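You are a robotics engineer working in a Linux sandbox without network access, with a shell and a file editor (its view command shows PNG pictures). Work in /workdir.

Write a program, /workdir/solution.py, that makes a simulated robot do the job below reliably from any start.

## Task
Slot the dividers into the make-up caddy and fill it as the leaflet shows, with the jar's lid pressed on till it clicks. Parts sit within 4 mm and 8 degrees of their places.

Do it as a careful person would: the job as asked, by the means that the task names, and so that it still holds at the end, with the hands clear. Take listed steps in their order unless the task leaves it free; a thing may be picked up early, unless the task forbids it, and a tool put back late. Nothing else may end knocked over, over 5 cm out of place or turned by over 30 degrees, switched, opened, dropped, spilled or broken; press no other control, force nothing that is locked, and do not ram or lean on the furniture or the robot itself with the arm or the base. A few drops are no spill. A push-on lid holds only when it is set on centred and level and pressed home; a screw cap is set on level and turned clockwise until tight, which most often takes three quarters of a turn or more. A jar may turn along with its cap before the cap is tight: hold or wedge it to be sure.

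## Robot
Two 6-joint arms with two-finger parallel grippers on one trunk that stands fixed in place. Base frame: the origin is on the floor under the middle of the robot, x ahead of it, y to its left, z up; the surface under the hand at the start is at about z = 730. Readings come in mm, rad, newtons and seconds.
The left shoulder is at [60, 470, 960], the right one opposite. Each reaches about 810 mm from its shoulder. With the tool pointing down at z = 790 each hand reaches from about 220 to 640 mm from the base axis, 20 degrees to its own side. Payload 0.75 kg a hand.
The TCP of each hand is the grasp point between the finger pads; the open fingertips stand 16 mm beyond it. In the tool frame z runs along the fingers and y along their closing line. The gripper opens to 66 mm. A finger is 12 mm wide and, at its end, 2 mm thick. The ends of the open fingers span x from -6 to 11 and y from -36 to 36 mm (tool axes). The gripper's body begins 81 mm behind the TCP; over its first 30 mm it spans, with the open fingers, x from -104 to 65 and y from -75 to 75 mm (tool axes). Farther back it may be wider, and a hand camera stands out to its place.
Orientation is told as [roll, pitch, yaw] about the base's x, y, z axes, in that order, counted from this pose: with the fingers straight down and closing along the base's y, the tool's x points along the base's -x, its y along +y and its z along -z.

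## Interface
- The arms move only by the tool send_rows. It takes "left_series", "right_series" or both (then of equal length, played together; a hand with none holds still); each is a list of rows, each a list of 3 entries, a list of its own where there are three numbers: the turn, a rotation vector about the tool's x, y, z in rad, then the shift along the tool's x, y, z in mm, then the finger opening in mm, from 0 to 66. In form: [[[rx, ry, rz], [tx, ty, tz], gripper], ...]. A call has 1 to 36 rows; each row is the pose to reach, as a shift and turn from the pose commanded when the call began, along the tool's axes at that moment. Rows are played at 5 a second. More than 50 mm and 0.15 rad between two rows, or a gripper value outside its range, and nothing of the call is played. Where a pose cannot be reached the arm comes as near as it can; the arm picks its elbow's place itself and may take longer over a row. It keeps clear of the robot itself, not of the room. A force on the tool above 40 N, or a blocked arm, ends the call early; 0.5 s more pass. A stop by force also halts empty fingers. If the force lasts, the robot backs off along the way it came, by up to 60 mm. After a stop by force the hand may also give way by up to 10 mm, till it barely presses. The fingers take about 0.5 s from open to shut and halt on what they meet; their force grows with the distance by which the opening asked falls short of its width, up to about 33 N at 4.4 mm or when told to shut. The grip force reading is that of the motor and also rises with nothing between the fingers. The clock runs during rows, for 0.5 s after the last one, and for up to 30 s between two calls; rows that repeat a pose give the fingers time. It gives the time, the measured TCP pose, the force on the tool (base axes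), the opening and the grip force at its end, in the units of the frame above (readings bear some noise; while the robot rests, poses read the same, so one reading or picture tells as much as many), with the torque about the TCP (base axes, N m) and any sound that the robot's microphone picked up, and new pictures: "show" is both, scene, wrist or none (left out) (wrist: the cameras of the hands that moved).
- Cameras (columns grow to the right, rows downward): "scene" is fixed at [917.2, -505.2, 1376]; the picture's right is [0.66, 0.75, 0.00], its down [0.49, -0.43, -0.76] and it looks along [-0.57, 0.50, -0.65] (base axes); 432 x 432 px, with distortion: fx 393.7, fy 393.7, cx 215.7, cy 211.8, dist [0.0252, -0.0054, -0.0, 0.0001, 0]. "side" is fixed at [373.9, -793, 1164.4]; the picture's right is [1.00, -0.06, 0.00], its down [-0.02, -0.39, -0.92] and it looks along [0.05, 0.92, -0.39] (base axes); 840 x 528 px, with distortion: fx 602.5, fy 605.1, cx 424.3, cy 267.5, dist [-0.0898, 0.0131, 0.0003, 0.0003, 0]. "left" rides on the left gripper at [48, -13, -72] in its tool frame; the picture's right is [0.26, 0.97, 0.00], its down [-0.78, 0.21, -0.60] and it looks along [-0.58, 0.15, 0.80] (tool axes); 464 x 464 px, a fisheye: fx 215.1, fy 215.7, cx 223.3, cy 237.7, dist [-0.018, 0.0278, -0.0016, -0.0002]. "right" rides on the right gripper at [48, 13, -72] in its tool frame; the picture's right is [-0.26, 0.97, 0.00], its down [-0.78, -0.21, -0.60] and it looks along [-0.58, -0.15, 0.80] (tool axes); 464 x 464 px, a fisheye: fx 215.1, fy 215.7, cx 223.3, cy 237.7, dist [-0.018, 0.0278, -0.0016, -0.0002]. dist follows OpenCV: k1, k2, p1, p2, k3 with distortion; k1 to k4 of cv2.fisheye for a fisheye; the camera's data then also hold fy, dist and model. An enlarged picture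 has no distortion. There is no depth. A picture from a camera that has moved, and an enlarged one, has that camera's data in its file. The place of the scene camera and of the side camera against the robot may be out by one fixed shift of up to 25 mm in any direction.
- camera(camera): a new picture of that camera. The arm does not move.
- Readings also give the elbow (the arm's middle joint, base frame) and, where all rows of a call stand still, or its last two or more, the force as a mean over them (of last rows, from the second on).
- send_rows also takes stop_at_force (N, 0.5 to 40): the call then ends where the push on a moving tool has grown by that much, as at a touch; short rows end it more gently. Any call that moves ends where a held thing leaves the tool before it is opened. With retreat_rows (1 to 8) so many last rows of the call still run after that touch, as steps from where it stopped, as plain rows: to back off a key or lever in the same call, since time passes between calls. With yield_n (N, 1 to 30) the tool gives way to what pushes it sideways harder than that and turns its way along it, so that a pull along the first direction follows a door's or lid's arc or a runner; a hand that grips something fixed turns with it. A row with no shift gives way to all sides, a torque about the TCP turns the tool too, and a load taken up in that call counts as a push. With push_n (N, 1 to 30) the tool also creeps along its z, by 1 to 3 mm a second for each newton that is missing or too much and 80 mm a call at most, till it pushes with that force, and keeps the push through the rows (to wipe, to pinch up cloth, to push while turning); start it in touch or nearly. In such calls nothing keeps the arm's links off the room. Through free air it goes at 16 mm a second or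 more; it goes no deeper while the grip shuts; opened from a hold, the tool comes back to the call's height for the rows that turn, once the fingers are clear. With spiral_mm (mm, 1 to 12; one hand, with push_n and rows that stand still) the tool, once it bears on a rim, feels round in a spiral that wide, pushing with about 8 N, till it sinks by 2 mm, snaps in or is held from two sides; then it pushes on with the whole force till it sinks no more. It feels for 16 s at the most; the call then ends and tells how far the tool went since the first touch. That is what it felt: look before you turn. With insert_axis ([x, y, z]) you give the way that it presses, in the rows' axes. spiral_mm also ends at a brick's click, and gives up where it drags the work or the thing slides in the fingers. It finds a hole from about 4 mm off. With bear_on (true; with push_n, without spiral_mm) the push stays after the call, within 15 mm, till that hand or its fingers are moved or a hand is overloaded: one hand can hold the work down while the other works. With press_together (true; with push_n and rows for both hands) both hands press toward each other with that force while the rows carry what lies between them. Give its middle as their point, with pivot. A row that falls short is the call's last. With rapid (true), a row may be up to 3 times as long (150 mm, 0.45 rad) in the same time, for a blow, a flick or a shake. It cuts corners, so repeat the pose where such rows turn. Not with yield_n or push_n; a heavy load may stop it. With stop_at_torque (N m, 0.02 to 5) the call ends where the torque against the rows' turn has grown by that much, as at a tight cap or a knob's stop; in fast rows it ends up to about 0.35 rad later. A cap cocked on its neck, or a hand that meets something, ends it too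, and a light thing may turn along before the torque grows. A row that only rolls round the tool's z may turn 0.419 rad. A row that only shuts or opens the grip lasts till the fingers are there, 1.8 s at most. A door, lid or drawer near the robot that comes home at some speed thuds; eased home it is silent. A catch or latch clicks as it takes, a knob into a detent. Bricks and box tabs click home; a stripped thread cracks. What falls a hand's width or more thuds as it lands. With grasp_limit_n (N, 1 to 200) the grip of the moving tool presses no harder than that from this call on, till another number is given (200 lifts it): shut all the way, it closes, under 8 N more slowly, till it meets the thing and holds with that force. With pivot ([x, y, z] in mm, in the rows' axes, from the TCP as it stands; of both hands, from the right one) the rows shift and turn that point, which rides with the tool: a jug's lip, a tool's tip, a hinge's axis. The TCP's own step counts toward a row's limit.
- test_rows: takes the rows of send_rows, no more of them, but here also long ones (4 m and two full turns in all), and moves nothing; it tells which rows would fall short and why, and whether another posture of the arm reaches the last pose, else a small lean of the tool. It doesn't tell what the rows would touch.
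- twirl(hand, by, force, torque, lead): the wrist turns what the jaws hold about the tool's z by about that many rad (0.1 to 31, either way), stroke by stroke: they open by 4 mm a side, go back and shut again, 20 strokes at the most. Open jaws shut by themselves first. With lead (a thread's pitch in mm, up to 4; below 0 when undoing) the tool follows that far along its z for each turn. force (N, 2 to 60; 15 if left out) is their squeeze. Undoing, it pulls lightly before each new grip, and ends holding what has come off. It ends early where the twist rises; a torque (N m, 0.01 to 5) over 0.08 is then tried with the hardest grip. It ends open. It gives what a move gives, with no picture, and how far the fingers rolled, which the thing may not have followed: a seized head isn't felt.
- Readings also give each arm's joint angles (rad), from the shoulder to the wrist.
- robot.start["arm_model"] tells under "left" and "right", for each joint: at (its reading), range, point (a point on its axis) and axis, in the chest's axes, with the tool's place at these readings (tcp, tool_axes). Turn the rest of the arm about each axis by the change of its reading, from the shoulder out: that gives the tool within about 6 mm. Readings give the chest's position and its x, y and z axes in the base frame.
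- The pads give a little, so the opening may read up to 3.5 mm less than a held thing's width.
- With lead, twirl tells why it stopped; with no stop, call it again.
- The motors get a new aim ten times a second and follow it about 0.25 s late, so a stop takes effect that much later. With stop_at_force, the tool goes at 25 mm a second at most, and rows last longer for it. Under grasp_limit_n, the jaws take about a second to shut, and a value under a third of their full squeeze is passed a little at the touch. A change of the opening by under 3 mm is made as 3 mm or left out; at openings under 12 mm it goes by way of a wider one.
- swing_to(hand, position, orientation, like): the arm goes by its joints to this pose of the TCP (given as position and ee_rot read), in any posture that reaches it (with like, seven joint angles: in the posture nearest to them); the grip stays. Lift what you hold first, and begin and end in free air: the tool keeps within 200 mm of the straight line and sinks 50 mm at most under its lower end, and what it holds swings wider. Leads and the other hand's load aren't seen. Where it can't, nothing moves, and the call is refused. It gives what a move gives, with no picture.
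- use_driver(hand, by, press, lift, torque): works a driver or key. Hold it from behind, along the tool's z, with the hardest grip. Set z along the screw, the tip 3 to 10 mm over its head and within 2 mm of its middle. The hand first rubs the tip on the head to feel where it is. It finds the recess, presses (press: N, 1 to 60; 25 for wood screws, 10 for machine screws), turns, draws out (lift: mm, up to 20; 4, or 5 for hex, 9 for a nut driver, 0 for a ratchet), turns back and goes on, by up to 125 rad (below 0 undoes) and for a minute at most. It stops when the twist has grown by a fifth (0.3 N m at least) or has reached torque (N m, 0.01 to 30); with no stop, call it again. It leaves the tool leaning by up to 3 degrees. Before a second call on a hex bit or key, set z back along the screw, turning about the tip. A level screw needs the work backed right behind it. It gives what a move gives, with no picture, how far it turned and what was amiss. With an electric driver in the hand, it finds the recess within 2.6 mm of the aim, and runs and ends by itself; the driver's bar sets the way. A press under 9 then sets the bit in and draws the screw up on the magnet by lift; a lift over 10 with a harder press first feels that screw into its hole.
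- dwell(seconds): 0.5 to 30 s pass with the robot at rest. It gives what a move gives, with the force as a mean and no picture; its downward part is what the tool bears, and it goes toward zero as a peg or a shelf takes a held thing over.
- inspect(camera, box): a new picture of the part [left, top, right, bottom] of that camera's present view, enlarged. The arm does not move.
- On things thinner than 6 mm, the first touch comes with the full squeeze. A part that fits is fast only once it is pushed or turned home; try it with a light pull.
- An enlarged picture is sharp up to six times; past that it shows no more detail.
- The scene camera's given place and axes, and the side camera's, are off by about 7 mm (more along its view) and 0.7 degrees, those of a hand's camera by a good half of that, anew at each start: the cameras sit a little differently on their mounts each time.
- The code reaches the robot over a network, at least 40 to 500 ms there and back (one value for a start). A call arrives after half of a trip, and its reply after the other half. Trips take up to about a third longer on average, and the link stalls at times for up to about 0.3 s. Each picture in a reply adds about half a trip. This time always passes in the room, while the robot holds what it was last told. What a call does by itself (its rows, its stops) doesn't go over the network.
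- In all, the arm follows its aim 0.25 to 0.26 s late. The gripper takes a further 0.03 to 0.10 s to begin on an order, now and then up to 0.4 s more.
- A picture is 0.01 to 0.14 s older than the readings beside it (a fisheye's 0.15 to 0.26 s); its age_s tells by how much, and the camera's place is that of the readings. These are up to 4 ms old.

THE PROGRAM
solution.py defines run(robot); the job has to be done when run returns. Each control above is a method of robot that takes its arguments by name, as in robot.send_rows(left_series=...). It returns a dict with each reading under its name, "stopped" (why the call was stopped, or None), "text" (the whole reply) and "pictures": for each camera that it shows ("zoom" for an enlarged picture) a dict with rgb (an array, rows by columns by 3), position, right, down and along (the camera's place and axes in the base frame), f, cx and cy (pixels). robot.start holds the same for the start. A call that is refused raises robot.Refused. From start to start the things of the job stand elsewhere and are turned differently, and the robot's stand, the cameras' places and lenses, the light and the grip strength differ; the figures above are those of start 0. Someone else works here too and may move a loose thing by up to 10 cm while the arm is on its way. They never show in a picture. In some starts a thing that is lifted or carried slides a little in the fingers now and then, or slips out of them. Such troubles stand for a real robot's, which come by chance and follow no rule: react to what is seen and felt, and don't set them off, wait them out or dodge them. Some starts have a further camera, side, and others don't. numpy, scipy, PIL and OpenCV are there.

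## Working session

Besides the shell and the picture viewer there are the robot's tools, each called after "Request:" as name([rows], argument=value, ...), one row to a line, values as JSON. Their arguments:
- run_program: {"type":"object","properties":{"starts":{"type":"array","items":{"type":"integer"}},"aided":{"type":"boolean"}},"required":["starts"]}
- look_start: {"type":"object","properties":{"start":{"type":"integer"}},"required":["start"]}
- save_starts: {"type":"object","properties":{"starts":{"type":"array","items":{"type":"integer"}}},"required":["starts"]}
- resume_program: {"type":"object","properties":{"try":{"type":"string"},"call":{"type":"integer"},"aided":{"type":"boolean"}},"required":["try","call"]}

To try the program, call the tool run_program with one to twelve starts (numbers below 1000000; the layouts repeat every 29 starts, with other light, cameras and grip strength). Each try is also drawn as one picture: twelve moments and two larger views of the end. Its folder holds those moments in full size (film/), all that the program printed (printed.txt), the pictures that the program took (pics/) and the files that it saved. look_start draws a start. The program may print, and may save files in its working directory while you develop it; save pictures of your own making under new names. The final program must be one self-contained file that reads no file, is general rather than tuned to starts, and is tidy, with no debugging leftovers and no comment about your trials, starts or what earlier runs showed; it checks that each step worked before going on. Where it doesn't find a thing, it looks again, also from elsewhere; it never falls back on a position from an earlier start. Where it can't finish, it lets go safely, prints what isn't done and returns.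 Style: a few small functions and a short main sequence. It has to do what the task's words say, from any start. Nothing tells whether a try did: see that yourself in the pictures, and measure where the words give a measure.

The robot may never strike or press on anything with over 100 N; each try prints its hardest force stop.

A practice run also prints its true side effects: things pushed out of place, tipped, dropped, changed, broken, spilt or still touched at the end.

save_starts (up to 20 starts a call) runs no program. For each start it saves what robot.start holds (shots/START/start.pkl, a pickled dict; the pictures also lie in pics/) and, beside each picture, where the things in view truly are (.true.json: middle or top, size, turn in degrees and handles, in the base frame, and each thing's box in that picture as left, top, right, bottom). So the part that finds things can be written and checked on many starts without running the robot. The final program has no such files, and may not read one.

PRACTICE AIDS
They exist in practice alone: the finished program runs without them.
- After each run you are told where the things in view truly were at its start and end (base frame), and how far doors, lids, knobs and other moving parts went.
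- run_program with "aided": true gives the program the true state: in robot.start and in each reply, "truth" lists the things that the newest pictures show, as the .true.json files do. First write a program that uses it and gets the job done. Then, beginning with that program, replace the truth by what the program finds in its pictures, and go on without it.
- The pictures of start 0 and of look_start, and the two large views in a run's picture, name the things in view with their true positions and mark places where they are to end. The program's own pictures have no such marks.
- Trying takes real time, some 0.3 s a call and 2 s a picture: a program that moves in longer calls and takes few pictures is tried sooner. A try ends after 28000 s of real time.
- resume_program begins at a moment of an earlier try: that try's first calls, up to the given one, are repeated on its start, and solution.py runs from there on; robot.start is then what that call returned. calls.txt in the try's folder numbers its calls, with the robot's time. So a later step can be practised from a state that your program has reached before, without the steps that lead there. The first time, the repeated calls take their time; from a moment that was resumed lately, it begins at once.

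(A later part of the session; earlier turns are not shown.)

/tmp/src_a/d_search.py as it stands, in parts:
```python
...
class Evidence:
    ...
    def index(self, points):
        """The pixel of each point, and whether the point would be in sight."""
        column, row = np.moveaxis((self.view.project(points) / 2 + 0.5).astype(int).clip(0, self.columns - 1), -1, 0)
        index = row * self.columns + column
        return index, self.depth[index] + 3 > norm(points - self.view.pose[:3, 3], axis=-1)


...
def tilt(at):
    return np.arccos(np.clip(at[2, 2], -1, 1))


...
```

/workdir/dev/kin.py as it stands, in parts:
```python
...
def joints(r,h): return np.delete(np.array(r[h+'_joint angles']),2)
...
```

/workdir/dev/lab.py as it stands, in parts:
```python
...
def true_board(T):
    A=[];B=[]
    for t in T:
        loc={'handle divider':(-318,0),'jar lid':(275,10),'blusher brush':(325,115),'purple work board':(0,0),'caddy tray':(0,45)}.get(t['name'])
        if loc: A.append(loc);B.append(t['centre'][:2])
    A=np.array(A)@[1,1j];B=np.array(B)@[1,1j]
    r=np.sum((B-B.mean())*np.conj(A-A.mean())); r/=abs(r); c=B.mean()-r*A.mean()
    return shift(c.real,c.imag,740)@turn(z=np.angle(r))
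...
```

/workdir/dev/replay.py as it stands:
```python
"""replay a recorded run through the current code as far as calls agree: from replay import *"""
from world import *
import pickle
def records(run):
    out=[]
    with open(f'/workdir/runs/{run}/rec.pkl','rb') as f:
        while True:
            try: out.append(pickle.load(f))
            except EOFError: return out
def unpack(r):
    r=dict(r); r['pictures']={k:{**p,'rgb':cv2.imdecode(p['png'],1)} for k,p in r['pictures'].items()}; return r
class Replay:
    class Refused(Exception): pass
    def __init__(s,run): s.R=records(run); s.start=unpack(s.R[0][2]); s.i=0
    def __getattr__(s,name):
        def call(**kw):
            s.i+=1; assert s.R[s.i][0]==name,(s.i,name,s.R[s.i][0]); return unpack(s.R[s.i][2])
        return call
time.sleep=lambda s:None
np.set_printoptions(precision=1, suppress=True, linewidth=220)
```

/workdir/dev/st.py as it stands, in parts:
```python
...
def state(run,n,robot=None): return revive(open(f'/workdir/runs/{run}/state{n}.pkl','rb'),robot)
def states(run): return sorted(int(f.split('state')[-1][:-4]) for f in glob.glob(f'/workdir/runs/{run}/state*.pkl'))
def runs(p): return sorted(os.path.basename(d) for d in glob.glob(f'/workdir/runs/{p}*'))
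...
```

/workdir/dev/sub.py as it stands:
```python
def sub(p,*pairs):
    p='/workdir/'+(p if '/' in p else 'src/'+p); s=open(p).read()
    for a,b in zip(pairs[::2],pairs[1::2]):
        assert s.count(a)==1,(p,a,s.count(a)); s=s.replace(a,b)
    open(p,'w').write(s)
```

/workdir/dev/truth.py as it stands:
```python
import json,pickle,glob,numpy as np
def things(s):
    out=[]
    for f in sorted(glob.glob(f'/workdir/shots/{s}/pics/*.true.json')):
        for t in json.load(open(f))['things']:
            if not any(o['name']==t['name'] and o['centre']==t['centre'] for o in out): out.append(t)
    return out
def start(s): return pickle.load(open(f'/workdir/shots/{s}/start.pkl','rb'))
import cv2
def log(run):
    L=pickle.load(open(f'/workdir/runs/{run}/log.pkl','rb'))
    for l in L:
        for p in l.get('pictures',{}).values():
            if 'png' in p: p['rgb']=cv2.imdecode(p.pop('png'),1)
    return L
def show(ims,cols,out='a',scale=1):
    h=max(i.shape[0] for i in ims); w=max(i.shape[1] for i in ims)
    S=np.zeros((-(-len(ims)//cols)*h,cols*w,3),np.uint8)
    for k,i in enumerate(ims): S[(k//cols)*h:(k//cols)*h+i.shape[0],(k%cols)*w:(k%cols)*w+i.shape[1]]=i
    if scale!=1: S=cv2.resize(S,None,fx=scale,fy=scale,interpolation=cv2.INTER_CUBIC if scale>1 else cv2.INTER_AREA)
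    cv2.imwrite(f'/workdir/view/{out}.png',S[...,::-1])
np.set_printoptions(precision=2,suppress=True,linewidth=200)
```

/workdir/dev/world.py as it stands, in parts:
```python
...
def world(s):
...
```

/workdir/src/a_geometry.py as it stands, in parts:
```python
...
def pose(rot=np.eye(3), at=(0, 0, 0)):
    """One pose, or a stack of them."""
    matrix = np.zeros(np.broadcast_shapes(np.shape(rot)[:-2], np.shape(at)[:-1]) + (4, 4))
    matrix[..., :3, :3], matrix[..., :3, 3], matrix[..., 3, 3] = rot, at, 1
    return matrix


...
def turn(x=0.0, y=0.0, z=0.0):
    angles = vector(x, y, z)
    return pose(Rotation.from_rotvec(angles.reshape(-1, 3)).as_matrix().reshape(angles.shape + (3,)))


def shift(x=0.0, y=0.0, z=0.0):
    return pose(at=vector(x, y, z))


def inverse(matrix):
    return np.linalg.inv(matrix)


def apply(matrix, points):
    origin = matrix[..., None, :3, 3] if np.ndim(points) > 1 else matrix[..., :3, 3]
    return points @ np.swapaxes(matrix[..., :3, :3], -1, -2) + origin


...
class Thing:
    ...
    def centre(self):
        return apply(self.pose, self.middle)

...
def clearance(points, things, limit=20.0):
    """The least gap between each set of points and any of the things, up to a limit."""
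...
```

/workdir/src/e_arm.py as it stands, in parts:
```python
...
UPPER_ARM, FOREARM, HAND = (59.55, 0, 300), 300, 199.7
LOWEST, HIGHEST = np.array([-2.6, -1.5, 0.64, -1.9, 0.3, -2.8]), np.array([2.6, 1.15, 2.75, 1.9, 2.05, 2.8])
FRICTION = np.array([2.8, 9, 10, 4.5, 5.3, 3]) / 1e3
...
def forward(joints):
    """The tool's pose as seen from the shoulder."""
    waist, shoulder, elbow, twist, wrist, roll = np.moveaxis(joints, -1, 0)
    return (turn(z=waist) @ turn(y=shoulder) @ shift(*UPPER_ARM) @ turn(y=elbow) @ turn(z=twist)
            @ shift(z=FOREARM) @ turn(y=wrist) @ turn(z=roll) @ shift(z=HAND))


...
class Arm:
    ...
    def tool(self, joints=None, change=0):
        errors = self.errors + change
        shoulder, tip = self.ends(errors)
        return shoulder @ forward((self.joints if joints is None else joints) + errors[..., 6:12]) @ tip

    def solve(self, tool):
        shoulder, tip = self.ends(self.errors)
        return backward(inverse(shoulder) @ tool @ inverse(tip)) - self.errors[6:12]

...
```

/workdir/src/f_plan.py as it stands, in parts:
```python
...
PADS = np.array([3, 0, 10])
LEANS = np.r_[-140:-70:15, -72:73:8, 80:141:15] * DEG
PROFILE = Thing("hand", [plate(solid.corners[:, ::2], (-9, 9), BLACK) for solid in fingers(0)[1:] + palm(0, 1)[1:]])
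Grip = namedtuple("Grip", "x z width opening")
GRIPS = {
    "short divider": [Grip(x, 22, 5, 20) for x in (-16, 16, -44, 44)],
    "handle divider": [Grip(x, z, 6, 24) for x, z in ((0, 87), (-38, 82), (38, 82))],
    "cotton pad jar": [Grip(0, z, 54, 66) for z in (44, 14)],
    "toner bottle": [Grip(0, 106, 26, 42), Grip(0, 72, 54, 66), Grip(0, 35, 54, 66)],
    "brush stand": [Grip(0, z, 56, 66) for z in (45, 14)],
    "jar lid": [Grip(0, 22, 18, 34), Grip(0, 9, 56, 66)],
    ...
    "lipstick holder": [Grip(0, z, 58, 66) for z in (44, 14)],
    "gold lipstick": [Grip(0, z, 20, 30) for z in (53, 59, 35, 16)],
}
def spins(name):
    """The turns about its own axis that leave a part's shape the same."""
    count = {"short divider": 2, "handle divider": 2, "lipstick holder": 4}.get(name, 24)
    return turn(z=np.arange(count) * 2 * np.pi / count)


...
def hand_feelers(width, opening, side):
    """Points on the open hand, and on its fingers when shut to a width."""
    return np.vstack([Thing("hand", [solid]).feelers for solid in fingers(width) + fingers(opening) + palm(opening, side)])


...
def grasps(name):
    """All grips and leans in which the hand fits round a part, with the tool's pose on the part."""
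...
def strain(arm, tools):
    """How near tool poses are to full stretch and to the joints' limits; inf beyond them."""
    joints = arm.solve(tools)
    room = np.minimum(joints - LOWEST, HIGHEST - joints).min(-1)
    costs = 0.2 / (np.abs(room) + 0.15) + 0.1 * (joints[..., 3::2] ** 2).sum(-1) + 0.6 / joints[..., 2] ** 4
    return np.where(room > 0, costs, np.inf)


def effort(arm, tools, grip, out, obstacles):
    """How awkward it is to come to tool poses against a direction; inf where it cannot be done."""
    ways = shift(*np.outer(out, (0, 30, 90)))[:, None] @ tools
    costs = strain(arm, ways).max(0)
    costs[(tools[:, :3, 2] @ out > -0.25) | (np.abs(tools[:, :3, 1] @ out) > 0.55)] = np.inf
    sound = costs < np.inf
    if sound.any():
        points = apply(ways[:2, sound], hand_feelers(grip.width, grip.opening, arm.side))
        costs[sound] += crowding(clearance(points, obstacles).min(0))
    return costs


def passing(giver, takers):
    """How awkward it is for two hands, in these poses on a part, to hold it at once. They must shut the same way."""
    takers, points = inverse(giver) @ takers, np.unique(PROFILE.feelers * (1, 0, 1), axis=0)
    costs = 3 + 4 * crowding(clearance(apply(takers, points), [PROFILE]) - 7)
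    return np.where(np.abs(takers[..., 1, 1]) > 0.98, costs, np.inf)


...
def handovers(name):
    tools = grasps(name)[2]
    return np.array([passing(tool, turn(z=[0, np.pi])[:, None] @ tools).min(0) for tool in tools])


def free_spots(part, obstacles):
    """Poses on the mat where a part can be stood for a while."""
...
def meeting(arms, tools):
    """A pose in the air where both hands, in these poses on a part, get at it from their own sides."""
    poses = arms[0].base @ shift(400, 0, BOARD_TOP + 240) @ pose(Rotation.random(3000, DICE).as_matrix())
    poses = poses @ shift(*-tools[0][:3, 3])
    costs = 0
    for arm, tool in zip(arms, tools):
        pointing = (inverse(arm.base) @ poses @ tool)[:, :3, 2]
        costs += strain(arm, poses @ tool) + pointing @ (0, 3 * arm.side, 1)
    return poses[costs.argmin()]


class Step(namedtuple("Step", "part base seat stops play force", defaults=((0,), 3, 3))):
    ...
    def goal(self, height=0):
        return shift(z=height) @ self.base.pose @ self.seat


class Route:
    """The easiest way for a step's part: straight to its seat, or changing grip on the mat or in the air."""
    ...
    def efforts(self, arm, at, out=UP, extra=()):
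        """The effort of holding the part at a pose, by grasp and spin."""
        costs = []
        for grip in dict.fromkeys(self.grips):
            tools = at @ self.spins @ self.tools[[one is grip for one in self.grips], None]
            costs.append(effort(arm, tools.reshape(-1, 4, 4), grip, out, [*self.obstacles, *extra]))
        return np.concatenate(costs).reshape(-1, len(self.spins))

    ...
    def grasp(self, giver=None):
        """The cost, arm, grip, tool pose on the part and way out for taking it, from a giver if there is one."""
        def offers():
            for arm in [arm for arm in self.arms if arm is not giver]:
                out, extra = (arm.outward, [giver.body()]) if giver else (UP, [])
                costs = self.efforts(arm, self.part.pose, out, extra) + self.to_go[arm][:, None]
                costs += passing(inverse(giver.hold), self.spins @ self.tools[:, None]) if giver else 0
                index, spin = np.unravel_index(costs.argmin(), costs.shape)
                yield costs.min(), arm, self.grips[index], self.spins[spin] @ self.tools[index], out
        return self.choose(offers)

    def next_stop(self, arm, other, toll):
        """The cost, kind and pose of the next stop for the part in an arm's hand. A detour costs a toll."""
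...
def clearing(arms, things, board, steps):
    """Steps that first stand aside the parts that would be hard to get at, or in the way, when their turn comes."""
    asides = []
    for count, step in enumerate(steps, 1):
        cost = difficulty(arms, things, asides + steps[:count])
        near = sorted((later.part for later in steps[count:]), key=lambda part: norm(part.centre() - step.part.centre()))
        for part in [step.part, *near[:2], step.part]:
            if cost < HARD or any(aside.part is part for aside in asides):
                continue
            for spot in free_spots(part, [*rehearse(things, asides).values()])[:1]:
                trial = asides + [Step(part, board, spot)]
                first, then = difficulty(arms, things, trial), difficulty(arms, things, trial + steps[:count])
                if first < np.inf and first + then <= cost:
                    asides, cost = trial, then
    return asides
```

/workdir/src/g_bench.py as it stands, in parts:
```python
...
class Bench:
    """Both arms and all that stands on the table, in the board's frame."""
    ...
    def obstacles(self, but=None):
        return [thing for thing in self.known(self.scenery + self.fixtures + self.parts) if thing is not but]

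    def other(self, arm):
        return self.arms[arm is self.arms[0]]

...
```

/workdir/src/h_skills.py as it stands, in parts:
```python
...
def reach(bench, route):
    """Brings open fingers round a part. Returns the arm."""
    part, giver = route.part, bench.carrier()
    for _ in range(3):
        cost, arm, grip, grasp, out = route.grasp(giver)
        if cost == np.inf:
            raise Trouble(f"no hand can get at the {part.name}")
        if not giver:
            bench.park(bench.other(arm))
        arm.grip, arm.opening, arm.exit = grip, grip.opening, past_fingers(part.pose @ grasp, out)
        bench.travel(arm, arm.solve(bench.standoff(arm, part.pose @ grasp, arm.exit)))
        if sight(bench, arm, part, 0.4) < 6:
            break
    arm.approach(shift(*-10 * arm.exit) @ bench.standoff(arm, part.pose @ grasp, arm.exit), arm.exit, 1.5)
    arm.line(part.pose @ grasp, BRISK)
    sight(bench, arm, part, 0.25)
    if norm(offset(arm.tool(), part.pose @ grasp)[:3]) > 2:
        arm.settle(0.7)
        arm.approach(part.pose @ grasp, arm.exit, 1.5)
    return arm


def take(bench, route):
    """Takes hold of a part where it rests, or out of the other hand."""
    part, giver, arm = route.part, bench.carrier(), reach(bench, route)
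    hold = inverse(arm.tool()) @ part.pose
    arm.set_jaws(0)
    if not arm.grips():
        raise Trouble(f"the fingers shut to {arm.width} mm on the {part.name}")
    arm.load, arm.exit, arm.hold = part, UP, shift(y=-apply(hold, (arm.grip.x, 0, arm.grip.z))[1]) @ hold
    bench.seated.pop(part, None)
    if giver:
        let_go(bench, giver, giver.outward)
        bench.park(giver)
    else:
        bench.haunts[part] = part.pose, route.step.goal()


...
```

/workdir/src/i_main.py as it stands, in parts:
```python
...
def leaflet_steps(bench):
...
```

```bash
cd /workdir/dev; cat > t35.py <<'E'
"""why can a part not be grasped: python t35.py START name x y"""
from world import *
import lab
class Stub: pass
def bench(s):
    Bi,fixed,parts=world(s); r=Stub(); r.start=truth.start(s); b=Bench(r)
    for a in b.arms: a.base=Bi
    b.trunk.pose=Bi; b.scenery[1].pose=fixed[4].pose; b.lost=[]
    for p in b.parts:
        q=next((q for q in parts if q.name==p.name),None)
        if q: p.pose=q.pose; parts.remove(q)
        else: b.lost.append(p)
    return b
def why(b,p,top=6):
    G,L,T=grasps(p.name); S=spins(p.name); rows=[]; ob=b.obstacles(p)
    for arm in b.arms:
        for g,l,t in zip(G,L,T):
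            tools=p.pose@S@t; ways=shift(z=[0,30,90])[:,None]@tools; J=arm.solve(ways); room=np.minimum(J-lab.LOWEST,lab.HIGHEST-J).min(0)
            for i in np.flatnonzero((room.min(1)>-.16)&(J[...,2].min(0)>.545)&(tools[:,2,2]<-.25)&(abs(tools[:,2,1])<.55)):
                pts=apply(ways[:2,i],hand_feelers(g.width,g.opening,arm.side)); gs=[clearance(pts,[o]).min() for o in ob]
                rows.append((min(gs),arm.name,g,round(l/DEG),i,ob[np.argmin(gs)].name,J[0,i].round(2),room[i].min().round(2)))
    for r in sorted(rows,key=lambda r:-r[0])[:top]: print('  %.1f'%r[0],*r[1:])
if __name__=='__main__':
  for s,x,y in ((9,-45,173),(19,-191,175),(10,14,196),(12,13,196)):
    b=bench(s); p=min(b.parts,key=lambda p:norm(p.centre()[:2]-(x,y))); print(s,p.name,[q.name for q in b.lost]); why(b,p)
E
python t35.py
```

```text
9 gold lipstick []
  20.0 left Grip(x=0, z=53, width=20, opening=30) 48 19 trunk [-0.67  1.21  0.65  0.04  0.45 -0.05] -0.06
  20.0 left Grip(x=0, z=59, width=20, opening=30) -48 8 trunk [-0.74  1.23  0.59  0.5   0.56  2.47] -0.08
  20.0 left Grip(x=0, z=59, width=20, opening=30) 48 19 trunk [-0.67  1.2   0.65  0.04  0.45 -0.05] -0.05
  20.0 left Grip(x=0, z=59, width=20, opening=30) 56 18 trunk [-0.59  1.17  0.78 -0.86  0.35  1.01] -0.02
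  20.0 left Grip(x=0, z=59, width=20, opening=30) 56 19 trunk [-0.67  1.14  0.85  0.1   0.17 -0.12] -0.13
  20.0 left Grip(x=0, z=59, width=20, opening=30) 56 20 trunk [-0.74  1.18  0.76  0.89  0.39 -1.06] -0.03
19 brush stand []
  2.2 left Grip(x=0, z=45, width=56, opening=66) 72 18 gold lipstick [-0.62  1.24  0.67  0.37  0.27 -0.4 ] -0.09
  -0.0 left Grip(x=0, z=14, width=56, opening=66) 72 18 gold lipstick [-0.62  1.27  0.73  0.52  0.2  -0.56] -0.12
  -6.0 left Grip(x=0, z=45, width=56, opening=66) -72 5 gold lipstick [-0.53  1.26  0.66 -0.73  0.34 -2.36] -0.11
  -7.9 left Grip(x=0, z=45, width=56, opening=66) -80 5 gold lipstick [-0.52  1.24  0.79 -1.56  0.24 -1.53] -0.09
  -8.2 left Grip(x=0, z=45, width=56, opening=66) -72 6 gold lipstick [-0.62  1.23  0.7   0.41  0.25  2.69] -0.08
  -8.2 left Grip(x=0, z=45, width=56, opening=66) 80 17 gold lipstick [-0.52  1.24  0.77 -1.48  0.24  1.53] -0.09
10 gold lipstick []
  -1.7 left Grip(x=0, z=35, width=20, opening=30) -125 5 table [-0.75  1.27  0.59  0.29  0.66  2.25] -0.12
  -2.2 left Grip(x=0, z=16, width=20, opening=30) 125 17 tray [-0.76  1.19  0.76  0.33  0.59 -0.96] -0.04
  -3.3 left Grip(x=0, z=35, width=20, opening=30) 140 17 tray [-0.8   1.21  0.83  1.    0.44 -1.6 ] -0.06
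  -3.7 left Grip(x=0, z=16, width=20, opening=30) 140 18 tray [-0.86  1.25  0.74  0.97  0.7  -1.39] -0.1
  -3.9 left Grip(x=0, z=16, width=20, opening=30) 110 16 table [-0.64  1.25  0.62 -0.36  0.73 -0.42] -0.1
  -4.0 left Grip(x=0, z=16, width=20, opening=30) 140 17 tray [-0.82  1.15  0.97  1.14  0.42 -1.77] 0.0
12 gold lipstick []
  -1.2 right Grip(x=0, z=53, width=20, opening=30) -125 7 table [ 0.67  1.27  0.59 -0.42  0.72 -2.01] -0.12
  -1.2 right Grip(x=0, z=35, width=20, opening=30) -125 7 table [ 0.69  1.19  0.76 -0.49  0.65 -1.91] -0.04
  -1.9 right Grip(x=0, z=35, width=20, opening=30) 125 19 table [ 0.69  1.2   0.73 -0.47  0.66  1.2 ] -0.05
  -1.9 right Grip(x=0, z=16, width=20, opening=30) 125 19 table [ 0.71  1.13  0.87 -0.53  0.61  1.29] 0.02
  -2.4 right Grip(x=0, z=16, width=20, opening=30) -125 7 tray [ 0.72  1.13  0.89 -0.55  0.6  -1.82] 0.02
  -3.3 right Grip(x=0, z=53, width=20, opening=30) 125 19 tray [ 0.66  1.29  0.55 -0.41  0.74  1.11] -0.14
```

```bash
cd /workdir/dev; python - <<'E'
from st import *
np.set_printoptions(precision=3,suppress=True)
for s in (9,19): print([j['range'] for j in truth.start(s)['arm_model']['left']['joints']] if 'joints' in truth.start(s)['arm_model']['left'] else truth.start(s)['arm_model']['left'])
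for r in runs('013'):
    J=np.array([x[2][a+'_joint angles'] for x in records(r) for a in ('left','right') if a+'_joint angles' in x[2]]); print(r,J.min(0),J.max(0))
E
```

```text
{'at': [0.88174, 0.17488, 0.00017, 1.335, -0.00087, 1.64585, 0.88226], 'range': [[-3.05433, 3.05433], [-1.81514, 1.22173], [0.0, 0.0], [0.03491, 3.10669], [-3.05433, 3.05433], [-1.8326, 2.19911], [-3.05433, 3.05433]], 'point': [[60.0, 470.0, -48.0], [60.0, 470.0, 0.0], [60.0, 470.0, 0.0], [130.5, 384.5, 285.1], [257.4, 230.4, 297.3], [320.8, 153.3, 303.4], [320.0, 154.5, 198.6]], 'axis': [[0.0, 0.0, -1.0], [0.7719, 0.6358, 0.0], [0.0, 0.0, 0.0], [0.7719, 0.6358, 0.0], [-0.6346, 0.7704, -0.061], [0.7718, 0.6358, 0.0008], [0.0082, -0.0113, 0.9999]], 'slides': [False, False, False, False, False, False, False], 'tcp': [319.3, 155.6, 103.6], 'tool_axes': [[-1.0, -0.0013, 0.0074], [-0.0012, 0.9999, 0.0113], [-0.0075, 0.0113, -0.9999]]}
{'at': [0.91717, 0.35203, 0.00017, 1.30079, 0.00122, 1.50116, 0.91543], 'range': [[-3.05433, 3.05433], [-1.81514, 1.22173], [0.0, 0.0], [0.03491, 3.10669], [-3.05433, 3.05433], [-1.8326, 2.19911], [-3.05433, 3.05433]], 'point': [[60.0, 470.0, -48.1], [60.0, 470.0, 0.0], [60.0, 470.0, 0.0], [156.9, 343.5, 261.1], [278.1, 185.2, 244.7], [338.7, 106.1, 236.4], [337.8, 107.1, 131.7]], 'axis': [[0.0, 0.0, -1.0], [0.7939, 0.6081, 0.0], [0.0, 0.0, 0.0], [0.7939, 0.6081, 0.0], [-0.606, 0.7912, 0.082], [0.7938, 0.6082, -0.0012], [0.0085, -0.0093, 0.9999]], 'slides': [False, False, False, False, False, False, False], 'tcp': [337.1, 108.0, 36.7], 'tool_axes': [[-1.0, 0.0008, 0.0078], [0.0009, 1.0, 0.0092], [-0.0078, 0.0093, -0.9999]]}
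013_start0 [-0.03  -0.473  0.     0.518 -1.686  0.328 -2.108] [1.309 1.124 0.    2.122 1.738 1.826 2.218]
013_start1 [-0.021 -0.497  0.     0.496 -0.97   0.344 -2.227] [1.37  1.023 0.    2.283 1.194 1.824 2.283]
013_start11 [-0.119 -0.506  0.     0.478 -1.569  0.389 -2.07 ] [1.517 1.004 0.    2.442 1.143 1.77  2.122]
013_start17 [-0.049 -0.398  0.     0.485 -1.333  0.34  -2.655] [1.56  0.956 0.    2.669 1.192 1.794 2.327]
013_start2 [-0.01  -0.45   0.     0.463 -1.496  0.326 -2.053] [1.344 1.033 0.    2.442 1.567 1.827 2.032]
013_start20 [-0.037 -0.426  0.     0.538 -1.101  0.476 -2.793] [1.428 1.047 0.    2.388 1.206 1.766 2.253]
013_start22 [-0.082 -0.405  0.     0.499 -1.147  0.314 -2.335] [1.26  0.958 0.    2.232 1.347 1.775 2.058]
013_start3 [-0.016 -0.403  0.     0.506 -1.073  0.374 -2.232] [1.527 1.115 0.    2.449 1.208 1.785 2.112]
013_start4 [-0.12  -0.48   0.     0.49  -1.494  0.384 -2.194] [1.227 1.154 0.    2.171 1.492 1.817 1.934]
013_start5 [ 0.012 -0.443  0.     0.511 -1.623  0.332 -2.653] [1.557 1.018 0.    2.374 1.573 1.784 2.143]
013_start6 [ 0.019 -0.401  0.     0.468 -1.283  0.374 -2.354] [1.344 0.995 0.    2.419 1.637 1.831 1.916]
013_start7 [-0.152 -0.414  0.     0.475 -1.808  0.302 -2.487] [1.175 1.086 0.    2.162 1.831 1.819 2.251]
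```

```bash
cd /workdir/dev; python - <<'E'
from st import *
np.set_printoptions(precision=1,suppress=True)
E=[]
for r in runs('013'):
    b=state(r,states(r)[-1]); B=true_board(truth.things(int(r.split('start')[1])))
    for a in b.arms:
        j=np.array([-.65*a.side,1.19,.85,0,.15,0]); t=a.tool(j); n=inverse(B)@a.shoulder@forward(j)
        E.append([*a.errors[6:12]/DEG,t[2,3]-n[2,3],(a.solve(n)[1]-1.19)*1000])
E=np.array(E); print(E.mean(0),E.std(0)); print(np.sort(E[:,-1]))
E
```

```text
[-0.4 -0.1  0.  -0.9 -0.3 -0.5  0.6  1.9] [ 0.5  0.4  0.4  2.2  1.5  2.5  5.1 23.4]
[-35.6 -34.8 -33.8 -27.1 -16.1 -14.7  -7.8  -7.3  -7.2  -4.9  -4.8  -0.5   2.2   4.7   6.4  10.8  12.4  12.7  12.8  14.3  26.7  34.5  42.8  59.4]
```

```bash
cd /workdir/dev; python - <<'E'
from sub import sub
sub('e_arm.py','[-2.6, -1.5, 0.64, -1.9, 0.3, -2.8]), np.array([2.6, 1.15,','[-2.6, -1.5, 0.6, -1.9, 0.08, -2.8]), np.array([2.6, 1.215,')
sub('f_plan.py','.get(name, 24)','.get(name, 48)','[Grip(0, z, 20, 30) for z in (53, 59, 35, 16)]','[Grip(0, z, 20, 30) for z in (53, 59, 35, 16)] + [Grip(x, 20, 20, 28) for x in (-3, 3)]')
E
python t35.py
```

```text
9 gold lipstick []
  20.0 left Grip(x=0, z=53, width=20, opening=30) 48 37 trunk [-0.63  1.22  0.63 -0.24  0.47  0.31] -0.0
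  20.0 left Grip(x=0, z=53, width=20, opening=30) 48 38 trunk [-0.67  1.21  0.65  0.04  0.45 -0.05] 0.01
  20.0 left Grip(x=0, z=53, width=20, opening=30) 48 39 trunk [-0.7   1.22  0.62  0.3   0.49 -0.39] -0.01
  20.0 left Grip(x=0, z=59, width=20, opening=30) -48 15 trunk [-0.7   1.19  0.68  0.31  0.46  2.73] -0.02
  20.0 left Grip(x=0, z=59, width=20, opening=30) -48 16 trunk [-0.74  1.23  0.59  0.5   0.56  2.47] -0.04
  20.0 left Grip(x=0, z=59, width=20, opening=30) 48 37 trunk [-0.63  1.21  0.64 -0.23  0.48  0.3 ] -0.0
19 brush stand []
  9.8 left Grip(x=0, z=45, width=56, opening=66) 80 38 gold lipstick [-0.71  1.32  0.62  1.31  0.46 -1.41] -0.1
  6.7 left Grip(x=0, z=45, width=56, opening=66) 72 37 gold lipstick [-0.66  1.28  0.59  0.71  0.4  -0.79] -0.07
  5.0 left Grip(x=0, z=45, width=56, opening=66) 80 37 gold lipstick [-0.66  1.25  0.75  1.43  0.28 -1.51] -0.03
  3.9 left Grip(x=0, z=45, width=56, opening=66) 80 36 gold lipstick [-0.62  1.22  0.81  1.59  0.11 -1.63] -0.0
  2.2 left Grip(x=0, z=45, width=56, opening=66) 72 36 gold lipstick [-0.62  1.24  0.67  0.37  0.27 -0.4 ] -0.03
  1.3 left Grip(x=0, z=14, width=56, opening=66) 72 36 tray [-0.62  1.27  0.73  0.52  0.2  -0.56] -0.05
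10 gold lipstick []
  0.7 left Grip(x=-3, z=20, width=20, opening=28) 125 34 tray [-0.75  1.2   0.73  0.32  0.6  -0.94] 0.02
  0.6 left Grip(x=3, z=20, width=20, opening=28) -125 11 tray [-0.79  1.27  0.58  0.41  0.78  2.2 ] -0.05
  0.3 left Grip(x=0, z=16, width=20, opening=30) 125 35 table [-0.79  1.27  0.57  0.41  0.78 -0.94] -0.06
  -0.8 left Grip(x=-3, z=20, width=20, opening=28) 110 32 table [-0.63  1.26  0.58 -0.35  0.75 -0.43] -0.05
  -1.1 left Grip(x=-3, z=20, width=20, opening=28) 125 33 tray [-0.72  1.14  0.86  0.19  0.43 -0.88] 0.07
  -1.6 left Grip(x=3, z=20, width=20, opening=28) -110 8 table [-0.64  1.23  0.65 -0.36  0.71  2.72] -0.02
12 gold lipstick []
  3.1 right Grip(x=-3, z=20, width=20, opening=28) 125 37 table [ 0.73  1.23  0.65 -0.53  0.83  1.19] -0.01
  1.2 right Grip(x=-3, z=20, width=20, opening=28) 125 38 table [ 0.71  1.14  0.85 -0.52  0.62  1.27] 0.08
  0.7 right Grip(x=3, z=20, width=20, opening=28) -110 15 table [ 0.61  1.15  0.77  0.04  0.7  -2.34] 0.06
  -0.1 right Grip(x=-3, z=20, width=20, opening=28) 110 39 table [0.61 1.17 0.73 0.05 0.72 0.79] 0.05
  -0.5 right Grip(x=0, z=16, width=20, opening=30) 125 37 tray [ 0.74  1.22  0.68 -0.54  0.81  1.21] -0.0
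  -0.6 right Grip(x=-3, z=20, width=20, opening=28) 125 39 table [ 0.68  1.08  1.   -0.52  0.43  1.35] 0.13
```

```bash
cd /workdir/dev; python - <<'E'
from sub import sub
sub('f_plan.py','np.r_[-140:-70:15, -72:73:8, 80:141:15] * DEG','np.arange(-138, 139, 6) * DEG',
'[Grip(0, z, 56, 66) for z in (45, 14)]','[Grip(0, z, 56, 66) for z in (45, 14)] + [Grip(-3, 40, 56, 66)]')
E
python t35.py; (python t21.py 0 7 10 12 > /tmp/a.txt &); python t21.py 8 9 19 13 ; sleep 20; cat /tmp/a.txt
```

```text
9 gold lipstick []
  20.0 left Grip(x=0, z=53, width=20, opening=30) 48 37 trunk [-0.63  1.22  0.63 -0.24  0.47  0.31] -0.0
  20.0 left Grip(x=0, z=53, width=20, opening=30) 48 38 trunk [-0.67  1.21  0.65  0.04  0.45 -0.05] 0.01
  20.0 left Grip(x=0, z=53, width=20, opening=30) 48 39 trunk [-0.7   1.22  0.62  0.3   0.49 -0.39] -0.01
  20.0 left Grip(x=0, z=59, width=20, opening=30) -48 15 trunk [-0.7   1.19  0.68  0.31  0.46  2.73] -0.02
  20.0 left Grip(x=0, z=59, width=20, opening=30) -48 16 trunk [-0.74  1.23  0.59  0.5   0.56  2.47] -0.04
  20.0 left Grip(x=0, z=59, width=20, opening=30) 48 37 trunk [-0.63  1.21  0.64 -0.23  0.48  0.3 ] -0.0
19 brush stand []
  9.2 left Grip(x=0, z=45, width=56, opening=66) 78 38 gold lipstick [-0.71  1.32  0.58  1.17  0.48 -1.27] -0.11
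  6.8 left Grip(x=-3, z=40, width=56, opening=66) 78 38 gold lipstick [-0.71  1.3   0.63  1.24  0.47 -1.35] -0.09
  6.7 left Grip(x=0, z=45, width=56, opening=66) 72 37 gold lipstick [-0.66  1.28  0.59  0.71  0.4  -0.79] -0.07
  5.9 left Grip(x=-3, z=40, width=56, opening=66) 78 37 gold lipstick [-0.66  1.24  0.76  1.32  0.28 -1.4 ] -0.02
  5.3 left Grip(x=-3, z=40, width=56, opening=66) 72 37 gold lipstick [-0.66  1.26  0.65  0.78  0.37 -0.86] -0.05
  4.9 left Grip(x=0, z=45, width=56, opening=66) 78 37 gold lipstick [-0.66  1.25  0.72  1.22  0.29 -1.29] -0.04
10 gold lipstick []
  3.4 left Grip(x=-3, z=20, width=20, opening=28) 126 35 table [-0.79  1.28  0.55  0.42  0.78 -0.95] -0.06
  2.6 left Grip(x=-3, z=20, width=20, opening=28) 132 35 tray [-0.81  1.22  0.72  0.64  0.64 -1.16] -0.0
  1.8 left Grip(x=-3, z=20, width=20, opening=28) 120 34 table [-0.73  1.25  0.58  0.17  0.75 -0.79] -0.04
  1.6 left Grip(x=3, z=20, width=20, opening=28) -120 10 table [-0.74  1.23  0.63  0.18  0.72  2.33] -0.02
  0.3 left Grip(x=0, z=16, width=20, opening=30) 126 35 table [-0.79  1.26  0.6   0.44  0.76 -0.97] -0.04
  0.2 left Grip(x=-3, z=20, width=20, opening=28) 120 33 table [-0.7   1.18  0.76  0.01  0.56 -0.71] 0.04
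12 gold lipstick []
  2.6 right Grip(x=-3, z=20, width=20, opening=28) 126 37 tray [ 0.73  1.22  0.67 -0.56  0.81  1.22] -0.0
  2.2 right Grip(x=3, z=20, width=20, opening=28) -114 14 table [ 0.66  1.2   0.66 -0.18  0.81 -2.19] 0.02
  1.5 right Grip(x=-3, z=20, width=20, opening=28) 114 38 table [ 0.65  1.22  0.62 -0.17  0.84  0.93] -0.02
  1.3 right Grip(x=-3, z=20, width=20, opening=28) 120 38 table [ 0.68  1.16  0.77 -0.34  0.7   1.1 ] 0.05
  1.2 right Grip(x=-3, z=20, width=20, opening=28) 126 38 table [ 0.71  1.13  0.87 -0.56  0.61  1.31] 0.08
  0.8 right Grip(x=3, z=20, width=20, opening=28) -108 15 table [ 0.6   1.17  0.72  0.09  0.75 -2.38] 0.04
8 16s sum 42 
9 29s sum 55 gol^l1:54(4) | sho l2:24(6) | han l1:42(6)~r0:48(6) | blu r3:-60(7)~l1:54(7)
19 45s sum 63 sta l2:78(19)~r1:132(16)~l0:66(17)_l0:-48(6) | hol l0:12(5)<4>
13 35s sum 61 gol^r4:132(7)~l1:18(5) | gol^r0:42 | sho l1:-30(7)~r0:30(7) | sho l1:-30(7)~r0:36(7) | hol l0:-18(8)<6>
0 15s sum 44 blu r3:-60(7)~l1:54(6)
7 16s sum 68 sho l1:-30(8)~r0:36(7) | han l2:-36(7)~r0:42(6) | ton r1:120(8)~l2:114(11)~r0:42(6) | hol l0:66(8)<5> | gol r1:48(7)<4>
10 32s sum 55 gol^l4:120(17)~r0:24(5)
12 61s sum 64 gol^r4:126(9)~l0:18(5) | sho l1:-24(7)~r0:36(6) | hol l0:12(5)<4> | gol l4:126(11)~r1:18(10)_l0:24
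```

```bash
cd /workdir/dev; python - <<'E'
from sub import sub
sub('f_plan.py',' + [Grip(x, 20, 20, 28) for x in (-3, 3)]','',
'''    costs = 0.2 / (np.abs(room) + 0.15) + 0.1 * (joints[..., 3::2] ** 2).sum(-1) + 0.6 / joints[..., 2] ** 4
''','''    _, _, elbow, twist, wrist, roll = np.moveaxis(joints, -1, 0)
    costs = 0.15 / (np.abs(room) + 0.06) + 0.1 * (twist ** 2 + roll ** 2) + 0.6 / elbow ** 4 + 0.06 / wrist ** 2
''','@ out > -0.25','@ out > -0.15',
'''        """The cost, arm, grip, tool pose on the part and way out for taking it, from a giver if there is one."""
        def offers():
''','''        """The cost, arm, grip, tool pose on the part and way out for taking it, from a giver if there is one.

        Beside a lying part the fingertips may just touch the ground.
        """
        at = shift(z=3 * (tilt(self.part.pose) > 1 and not giver)) @ self.part.pose

        def offers():
''','self.efforts(arm, self.part.pose, out, extra)','self.efforts(arm, at, out, extra)',
'if first < np.inf and first + then <= cost:','if first + then < cost or first < np.inf == cost and part is not step.part:')
sub('h_skills.py','''"""Brings open fingers round a part. Returns the arm."""''','''"""Brings open fingers round a part. Returns the arm, and the point of the part that it is to pinch."""''',
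'''arm.exit, 1.5)
    return arm
''','''arm.exit, 1.5)
    return arm, apply(grasp, PADS)
''','part, giver, arm = route.part','part, giver, (arm, pinch) = route.part','apply(hold, (arm.grip.x, 0, arm.grip.z))[1]','apply(hold, pinch)[1]')
E
(python t21.py 0 7 10 12 27 28 > /tmp/a.txt &); python t21.py 8 9 19 13 26 ; sleep 20; cat /tmp/a.txt
```

```text
8 14s sum 46 
9 23s sum 60 gol^l1:54(6) | sho l2:18(6) | han l2:-30(7)~r0:42(6) | sta l0:48(5)<4> | blu r3:-60(7)~l1:54(7)
19 41s sum 148 han l2:-36(7)~r0:30(5) | sta l2:78(25)~FAIL | hol l0:12(5)<4>
13 25s sum 65 gol^r3:132(7)~l0:18(5) | gol^r0:42 | sho l1:-30(8)~r0:30(7) | sho l3:0(7)~r0:48(7) | han l2:-18(6)~r0:36(6) | hol l0:-18(8)<6>
26 19s sum 46 gol r3:96(7)~l0:18(6)
0 14s sum 50 blu r3:-60(7)~l1:54(7)
7 13s sum 73 sho l1:-24(8)~r0:42(7) | sho l0:36(6) | han l1:24(7)~r0:66(7) | ton r1:120(9)~l0:54(10) | hol l0:66(8)<6> | gol r1:48(7)<5>
10 25s sum 61 gol^l3:120(19)~r0:18(6)
12 47s sum 69 gol^r3:120(10)~l0:18(6) | sho l1:-18(7)~r0:36(6) | han l2:-12(6)~r0:42(6) | hol l0:12(5)<4> | gol l3:120(11)~r1:12(11)_l1:24
27 20s sum 42 gol l1:48(8)_l1:24
```

```bash
cd /workdir/dev; python - <<'E'
from sub import sub
sub('f_plan.py','if first + then < cost or first < np.inf == cost and part is not step.part:','if first < np.inf and first + then <= cost:')
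E
cat > t36.py <<'E'
from t35 import *
np.set_printoptions(precision=0,suppress=True,linewidth=250)
b=bench(19); steps=leaflet_steps(b)
for n in (0,5):
  for st in steps[:n]: st.part.pose=st.goal()
  st=steps[5]; R=Route(b.arms,st,b.obstacles(st.part)); G,L,T=grasps(st.part.name)
  def show(tag,c): print(tag,' '.join(f'{GRIPS[st.part.name].index(g)}:{l/DEG:.0f}={x:.0f}' for g,l,x in zip(G,L,c) if x<99 and abs(l)>1))
  for a in b.arms:
    show(a.name+' pick',R.efforts(a,st.part.pose).min(1)); show(a.name+' goal',R.to_go[a])
    for at in free_spots(st.part,R.obstacles): show(f'  {at[:2,3]}',R.efforts(a,at).min(1))
i=[k for k in range(len(G)) if G[k].x and round(L[k]/DEG)==78][0]; H=handovers(st.part.name)[i]
print(' '.join(f'{GRIPS[st.part.name].index(g)}:{l/DEG:.0f}={x:.0f}' for g,l,x in zip(G,L,H) if x<99))
E
python t36.py
```

```text
left pick 2:78=10
left goal 0:-60=5 0:60=3 0:66=3 0:72=5 0:78=8 2:-60=6 2:60=3 2:66=5 2:72=6
  [   0. -100.] 0:-60=1 0:60=1 0:66=1 0:72=2 0:78=5 1:60=13 2:-60=1 2:60=1 2:66=2 2:72=2
  [ -80. -120.] 0:-60=1 0:60=1 0:66=1 0:72=2 0:78=5 1:60=2 1:66=21 2:-60=1 2:60=1 2:66=1 2:72=2
  [-160. -120.] 0:-78=4 0:-72=2 0:-66=2 0:-60=1 0:60=1 0:66=1 0:72=2 0:78=4 1:-72=16 1:-66=2 1:-60=2 1:60=2 1:66=20 2:-72=3 2:-66=2 2:-60=1 2:60=1 2:66=1 2:72=2
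  [ 80. -80.] 0:-60=2 0:60=2 0:66=2 0:72=2 0:78=6 1:60=14 2:60=2 2:66=2 2:72=2
right pick 
right goal 0:60=3 0:66=3 0:72=6 1:60=17 2:60=3 2:66=9 2:72=23
  [   0. -100.] 0:-60=1 0:60=1 0:66=2 1:60=15 2:-60=2 2:60=2 2:66=3
  [ -80. -120.] 0:-60=2 0:60=2 0:66=2 0:72=3 0:78=7 1:60=2 2:-60=2 2:60=2 2:66=2 2:72=3
  [-160. -120.] 0:-60=5 0:60=4 0:66=4 2:60=4
  [ 80. -80.] 0:-60=3 0:60=2 0:66=2 0:72=2 2:-60=4 2:60=2 2:66=2 2:72=2
left pick 2:78=10
left goal 0:-60=12 0:60=18 0:66=19 0:72=21 2:-60=24 2:60=22
  [   0. -100.] 0:-60=1 0:60=1 0:66=1 0:72=2 0:78=5 1:60=13 2:-60=1 2:60=1 2:66=2 2:72=2
  [ -80. -120.] 0:-60=1 0:60=1 0:66=1 0:72=2 0:78=5 1:60=2 1:66=21 2:-60=1 2:60=1 2:66=1 2:72=2
  [-160. -120.] 0:-78=4 0:-72=2 0:-66=2 0:-60=1 0:60=1 0:66=1 0:72=2 0:78=4 1:-72=16 1:-66=2 1:-60=2 1:60=2 1:66=20 2:-72=3 2:-66=2 2:-60=1 2:60=1 2:66=1 2:72=2
  [200. 120.] 
right pick 
right goal 
  [   0. -100.] 0:-60=1 0:60=1 0:66=2 1:60=15 2:-60=2 2:60=2 2:66=3
  [ -80. -120.] 0:-60=2 0:60=2 0:66=2 0:72=4 0:78=20 1:60=2 2:-60=2 2:60=2 2:66=2 2:72=5
  [-160. -120.] 0:-60=5 0:60=4 0:66=4 2:60=4
  [200. 120.] 0:-60=1 0:60=1 0:66=1 0:72=2 0:78=2 1:60=2 1:66=19 2:-60=1 2:60=1 2:66=1 2:72=2 2:78=2
1:-138=5 1:-132=5 1:-126=5 1:-120=5 1:-114=5 1:-108=5 1:-102=5 1:-96=5 1:-90=6 1:-84=6 1:-78=8 1:-72=16 1:-66=48 1:-60=78 1:-12=59 1:48=41 1:54=7 1:60=5 1:66=4 1:72=4 1:78=4 1:84=4 1:90=4 1:96=5 1:102=5 1:108=5 1:114=5 1:120=5 1:126=5 1:132=5 1:138=5
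```

```bash
cd /workdir/dev; cat > t37.py <<'E'
from t35 import *
np.set_printoptions(precision=2,suppress=True,linewidth=250)
b=bench(19); steps=leaflet_steps(b)
for st in steps[:5]: st.part.pose=st.goal()
st=steps[5]; R=Route(b.arms,st,b.obstacles(st.part)); M=[]
m0=meeting
def m(arms,tools):
    r=m0(arms,tools)
    for a,t in zip(arms,tools): print(a.name,a.solve(r@t),(r@t)[:3,:3].T@a.outward,t[:3,2:].T.ravel())
    return r
lab.meeting=m
c,arm,grip,G,out=R.grasp(); arm.hold=inverse(G); arm.grip=grip
for k in range(4):
    c2,kind,at=R.next_stop(arm,b.other(arm),0); st.part.pose=at; arm.joints=arm.solve(at@G); arm.width=grip.width
    print(c2,kind,R.grasp(arm)[::2])
E
python t37.py
```

```text
left [-1.15  1.27  0.54  1.84  2.46  2.93] [-0.36  0.25  0.9 ] [-0.   -0.98 -0.21  0.   12.16 45.01]
right [ 1.03  1.07  0.54 -0.74  2.62 -2.06] [0.26 0.25 0.93] [  0.     0.99   0.1   -0.   -10.26  15.94]
14.72574832281336 air (np.float64(17.86489192801755), Grip(x=0, z=14, width=56, opening=66), array([ 0.84,  0.54, -0.  ]))
left [-1.02  0.5   1.21  0.27  0.99 -1.92] [-0.73  0.64 -0.25] [-0.   -0.98 -0.21  0.   12.16 45.01]
right [ 0.76  1.49  0.54  2.54  2.2  -0.26] [ 0.75  0.64 -0.17] [  0.     0.99   0.1   -0.   -10.26  15.94]
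14.72574832281336 air (np.float64(inf), Grip(x=0, z=45, width=56, opening=66), array([ 0.84,  0.54, -0.  ]))
left [-0.91  1.13  1.31 -3.04  1.97  0.22] [ 0.59 -0.7  -0.42] [-0.   -0.98 -0.21  0.   12.16 45.01]
right [0.78 0.71 0.75 0.56 1.53 1.54] [-0.54 -0.7  -0.47] [  0.     0.99   0.1   -0.   -10.26  15.94]
14.72574832281336 air (np.float64(inf), Grip(x=0, z=45, width=56, opening=66), array([ 0.84,  0.54, -0.  ]))
left [-1.23  0.82  1.56  2.21  1.53  0.6 ] [ 0.11 -0.98 -0.16] [-0.   -0.98 -0.21  0.   12.16 45.01]
right [0.67 1.05 0.54 1.18 2.25 1.34] [-0.09 -0.98 -0.17] [  0.     0.99   0.1   -0.   -10.26  15.94]
14.72574832281336 air (np.float64(inf), Grip(x=0, z=45, width=56, opening=66), array([ 0.84,  0.54, -0.  ]))
```

```bash
cd /workdir/dev; cat > t38.py <<'E'
from t35 import *
np.set_printoptions(precision=1,suppress=True,linewidth=250)
b=bench(8); arms=b.arms; Rr=pose(Rotation.random(4000,DICE).as_matrix())
for P in ((400,0,980),(500,0,1020),(560,0,1060),(450,0,1100)):
  print(P)
  for flip in (0,np.pi):
    row=[]
    for ang in np.r_[-180:-59:20,60:181:20]:
        tools=[shift(*-PADS),turn(y=ang*DEG)@turn(z=flip)@shift(z=-20)]; poses=arms[0].base@shift(*P)@Rr; c=0;ok=True
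        for a,t in zip(arms,tools):
            T=poses@t; out=a.outward; s=strain(a,shift(*np.outer(out,(0,30,90)))[:,None]@T).max(0)
            s[(T[:,:3,2]@out>-.15)|(abs(T[:,:3,1]@out)>.55)]=np.inf; c=c+s
        row.append(f'{ang}:{c.min():.1f}/{(c<np.inf).sum()}')
    print('  ',*row)
E
python t38.py
```

```text
(400, 0, 980)
   -180:inf/0 -160:2.7/30 -140:1.9/71 -120:1.5/88 -100:1.2/75 -80:1.2/53 -60:1.3/34 60:1.3/32 80:1.1/50 100:1.3/69 120:1.5/81 140:1.8/62 160:3.0/24 180:inf/0
   -180:inf/0 -160:2.9/27 -140:2.0/65 -120:1.6/76 -100:1.7/65 -80:1.8/45 -60:2.0/29 60:1.0/40 80:1.3/51 100:1.3/72 120:1.5/84 140:1.8/59 160:2.8/23 180:inf/0
(500, 0, 1020)
   -180:3.9/28 -160:2.4/45 -140:1.9/50 -120:1.8/41 -100:1.6/33 -80:1.6/23 -60:1.7/19 60:1.7/22 80:1.4/26 100:1.6/27 120:1.8/34 140:1.9/36 160:2.4/39 180:3.9/28
   -180:3.3/31 -160:2.2/46 -140:1.8/55 -120:1.8/42 -100:2.0/34 -80:2.5/21 -60:2.6/15 60:1.5/29 80:1.8/30 100:2.0/24 120:2.0/31 140:2.2/34 160:2.4/41 180:3.3/31
(560, 0, 1060)
   -180:4.3/25 -160:3.5/15 -140:2.9/14 -120:2.6/17 -100:2.5/13 -80:2.0/17 -60:2.5/16 60:2.2/13 80:2.1/16 100:2.4/16 120:2.3/15 140:2.9/11 160:3.6/10 180:4.3/25
   -180:4.0/24 -160:3.0/18 -140:2.4/17 -120:2.0/20 -100:2.3/15 -80:2.6/14 -60:3.1/11 60:2.3/17 80:2.7/18 100:2.6/13 120:2.9/9 140:3.4/6 160:4.8/8 180:4.0/24
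(450, 0, 1100)
   -180:3.3/41 -160:2.1/58 -140:1.7/68 -120:1.5/56 -100:1.4/41 -80:1.4/30 -60:1.6/25 60:1.6/24 80:1.3/32 100:1.3/38 120:1.5/47 140:1.7/64 160:2.1/65 180:3.3/41
   -180:2.8/45 -160:2.0/59 -140:1.7/66 -120:1.7/54 -100:2.0/38 -80:2.1/25 -60:2.3/18 60:1.4/31 80:1.6/40 100:1.7/36 120:1.7/45 140:1.9/67 160:2.0/65 180:2.8/45
```

```bash
cd /workdir/dev; python - <<'E'
from sub import sub
sub('f_plan.py','Grip(-3, 40, 56, 66)','Grip(-3, 47, 56, 66)',
'shift(400, 0, BOARD_TOP + 240) @ pose(Rotation.random(3000','shift(460, 0, BOARD_TOP + 270) @ pose(Rotation.random(6000',
'costs += strain(arm, poses @ tool) + pointing','costs += effort(arm, poses @ tool, None, arm.outward, []) + pointing',
'    if sound.any():','    if sound.any() and obstacles:',
'[PROFILE]) - 7)\n','[PROFILE]) - 7) + 5 * (-0.5 - takers[..., 2, 2]).clip(0)\n')
E
(python t21.py 0 7 10 12 27 28 > /tmp/a.txt &); python t21.py 19 13 26 21 5 3 18; sleep 20; cat /tmp/a.txt
```

```text
19 37s sum 68 han l2:-36(7)~r0:30(5) | sta l2:78(18)<7> | hol l0:12(5)<4>
13 29s sum 65 gol^r3:132(7)~l0:12(6) | gol^r0:42 | sho l1:-30(8)~r0:30(7) | sho l3:0(7)~r0:48(7) | han l2:-18(6)~r0:36(6) | hol l0:-18(8)<6>
26 18s sum 45 gol r3:96(7)~l0:18(6)
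21 29s sum 77 ton^r2:102(6)~l0:30(6) | gol^r0:42 | gol^r0:42 | sho l1:-24(7)~r0:36(7) | sho l1:-30(8)~r0:36(7) | han l2:-30(6)~r0:30(6) | sta l2:48(7)<5> | hol l0:66(8)<5> | gol r1:18(7)_l0:36
5 20s sum 49 sho l1:-18(7)~r0:36(7) | gol r3:114(6)~l0:30(6)
3 18s sum 43 ton r2:126(6)~l0:24(5)
18 21s sum 48 ton r2:114(6)~l0:30(6) | gol l3:108(7)~r0:36(6)
0 14s sum 49 blu r3:-60(7)~l1:54(7)
7 14s sum 73 sho l1:-24(8)~r0:36(7) | sho l0:36(6) | han l1:24(7)~r0:66(7) | ton r1:120(9)~l0:54(8) | hol l0:66(8)<6> | gol r1:48(7)<5>
10 26s sum 61 gol^l3:120(19)~r0:18(6)
12 41s sum 69 gol^r3:120(10)~l0:12(5) | sho l1:-18(7)~r0:42(7) | han l2:-12(6)~r0:42(6) | hol l0:12(5)<4> | gol l3:120(11)~r1:12(11)_l1:24
27 24s sum 42 gol l1:48(8)_l1:24
28 35s sum 47 gol l1:114(11)~r3:132(10)~l1:24(6)
```

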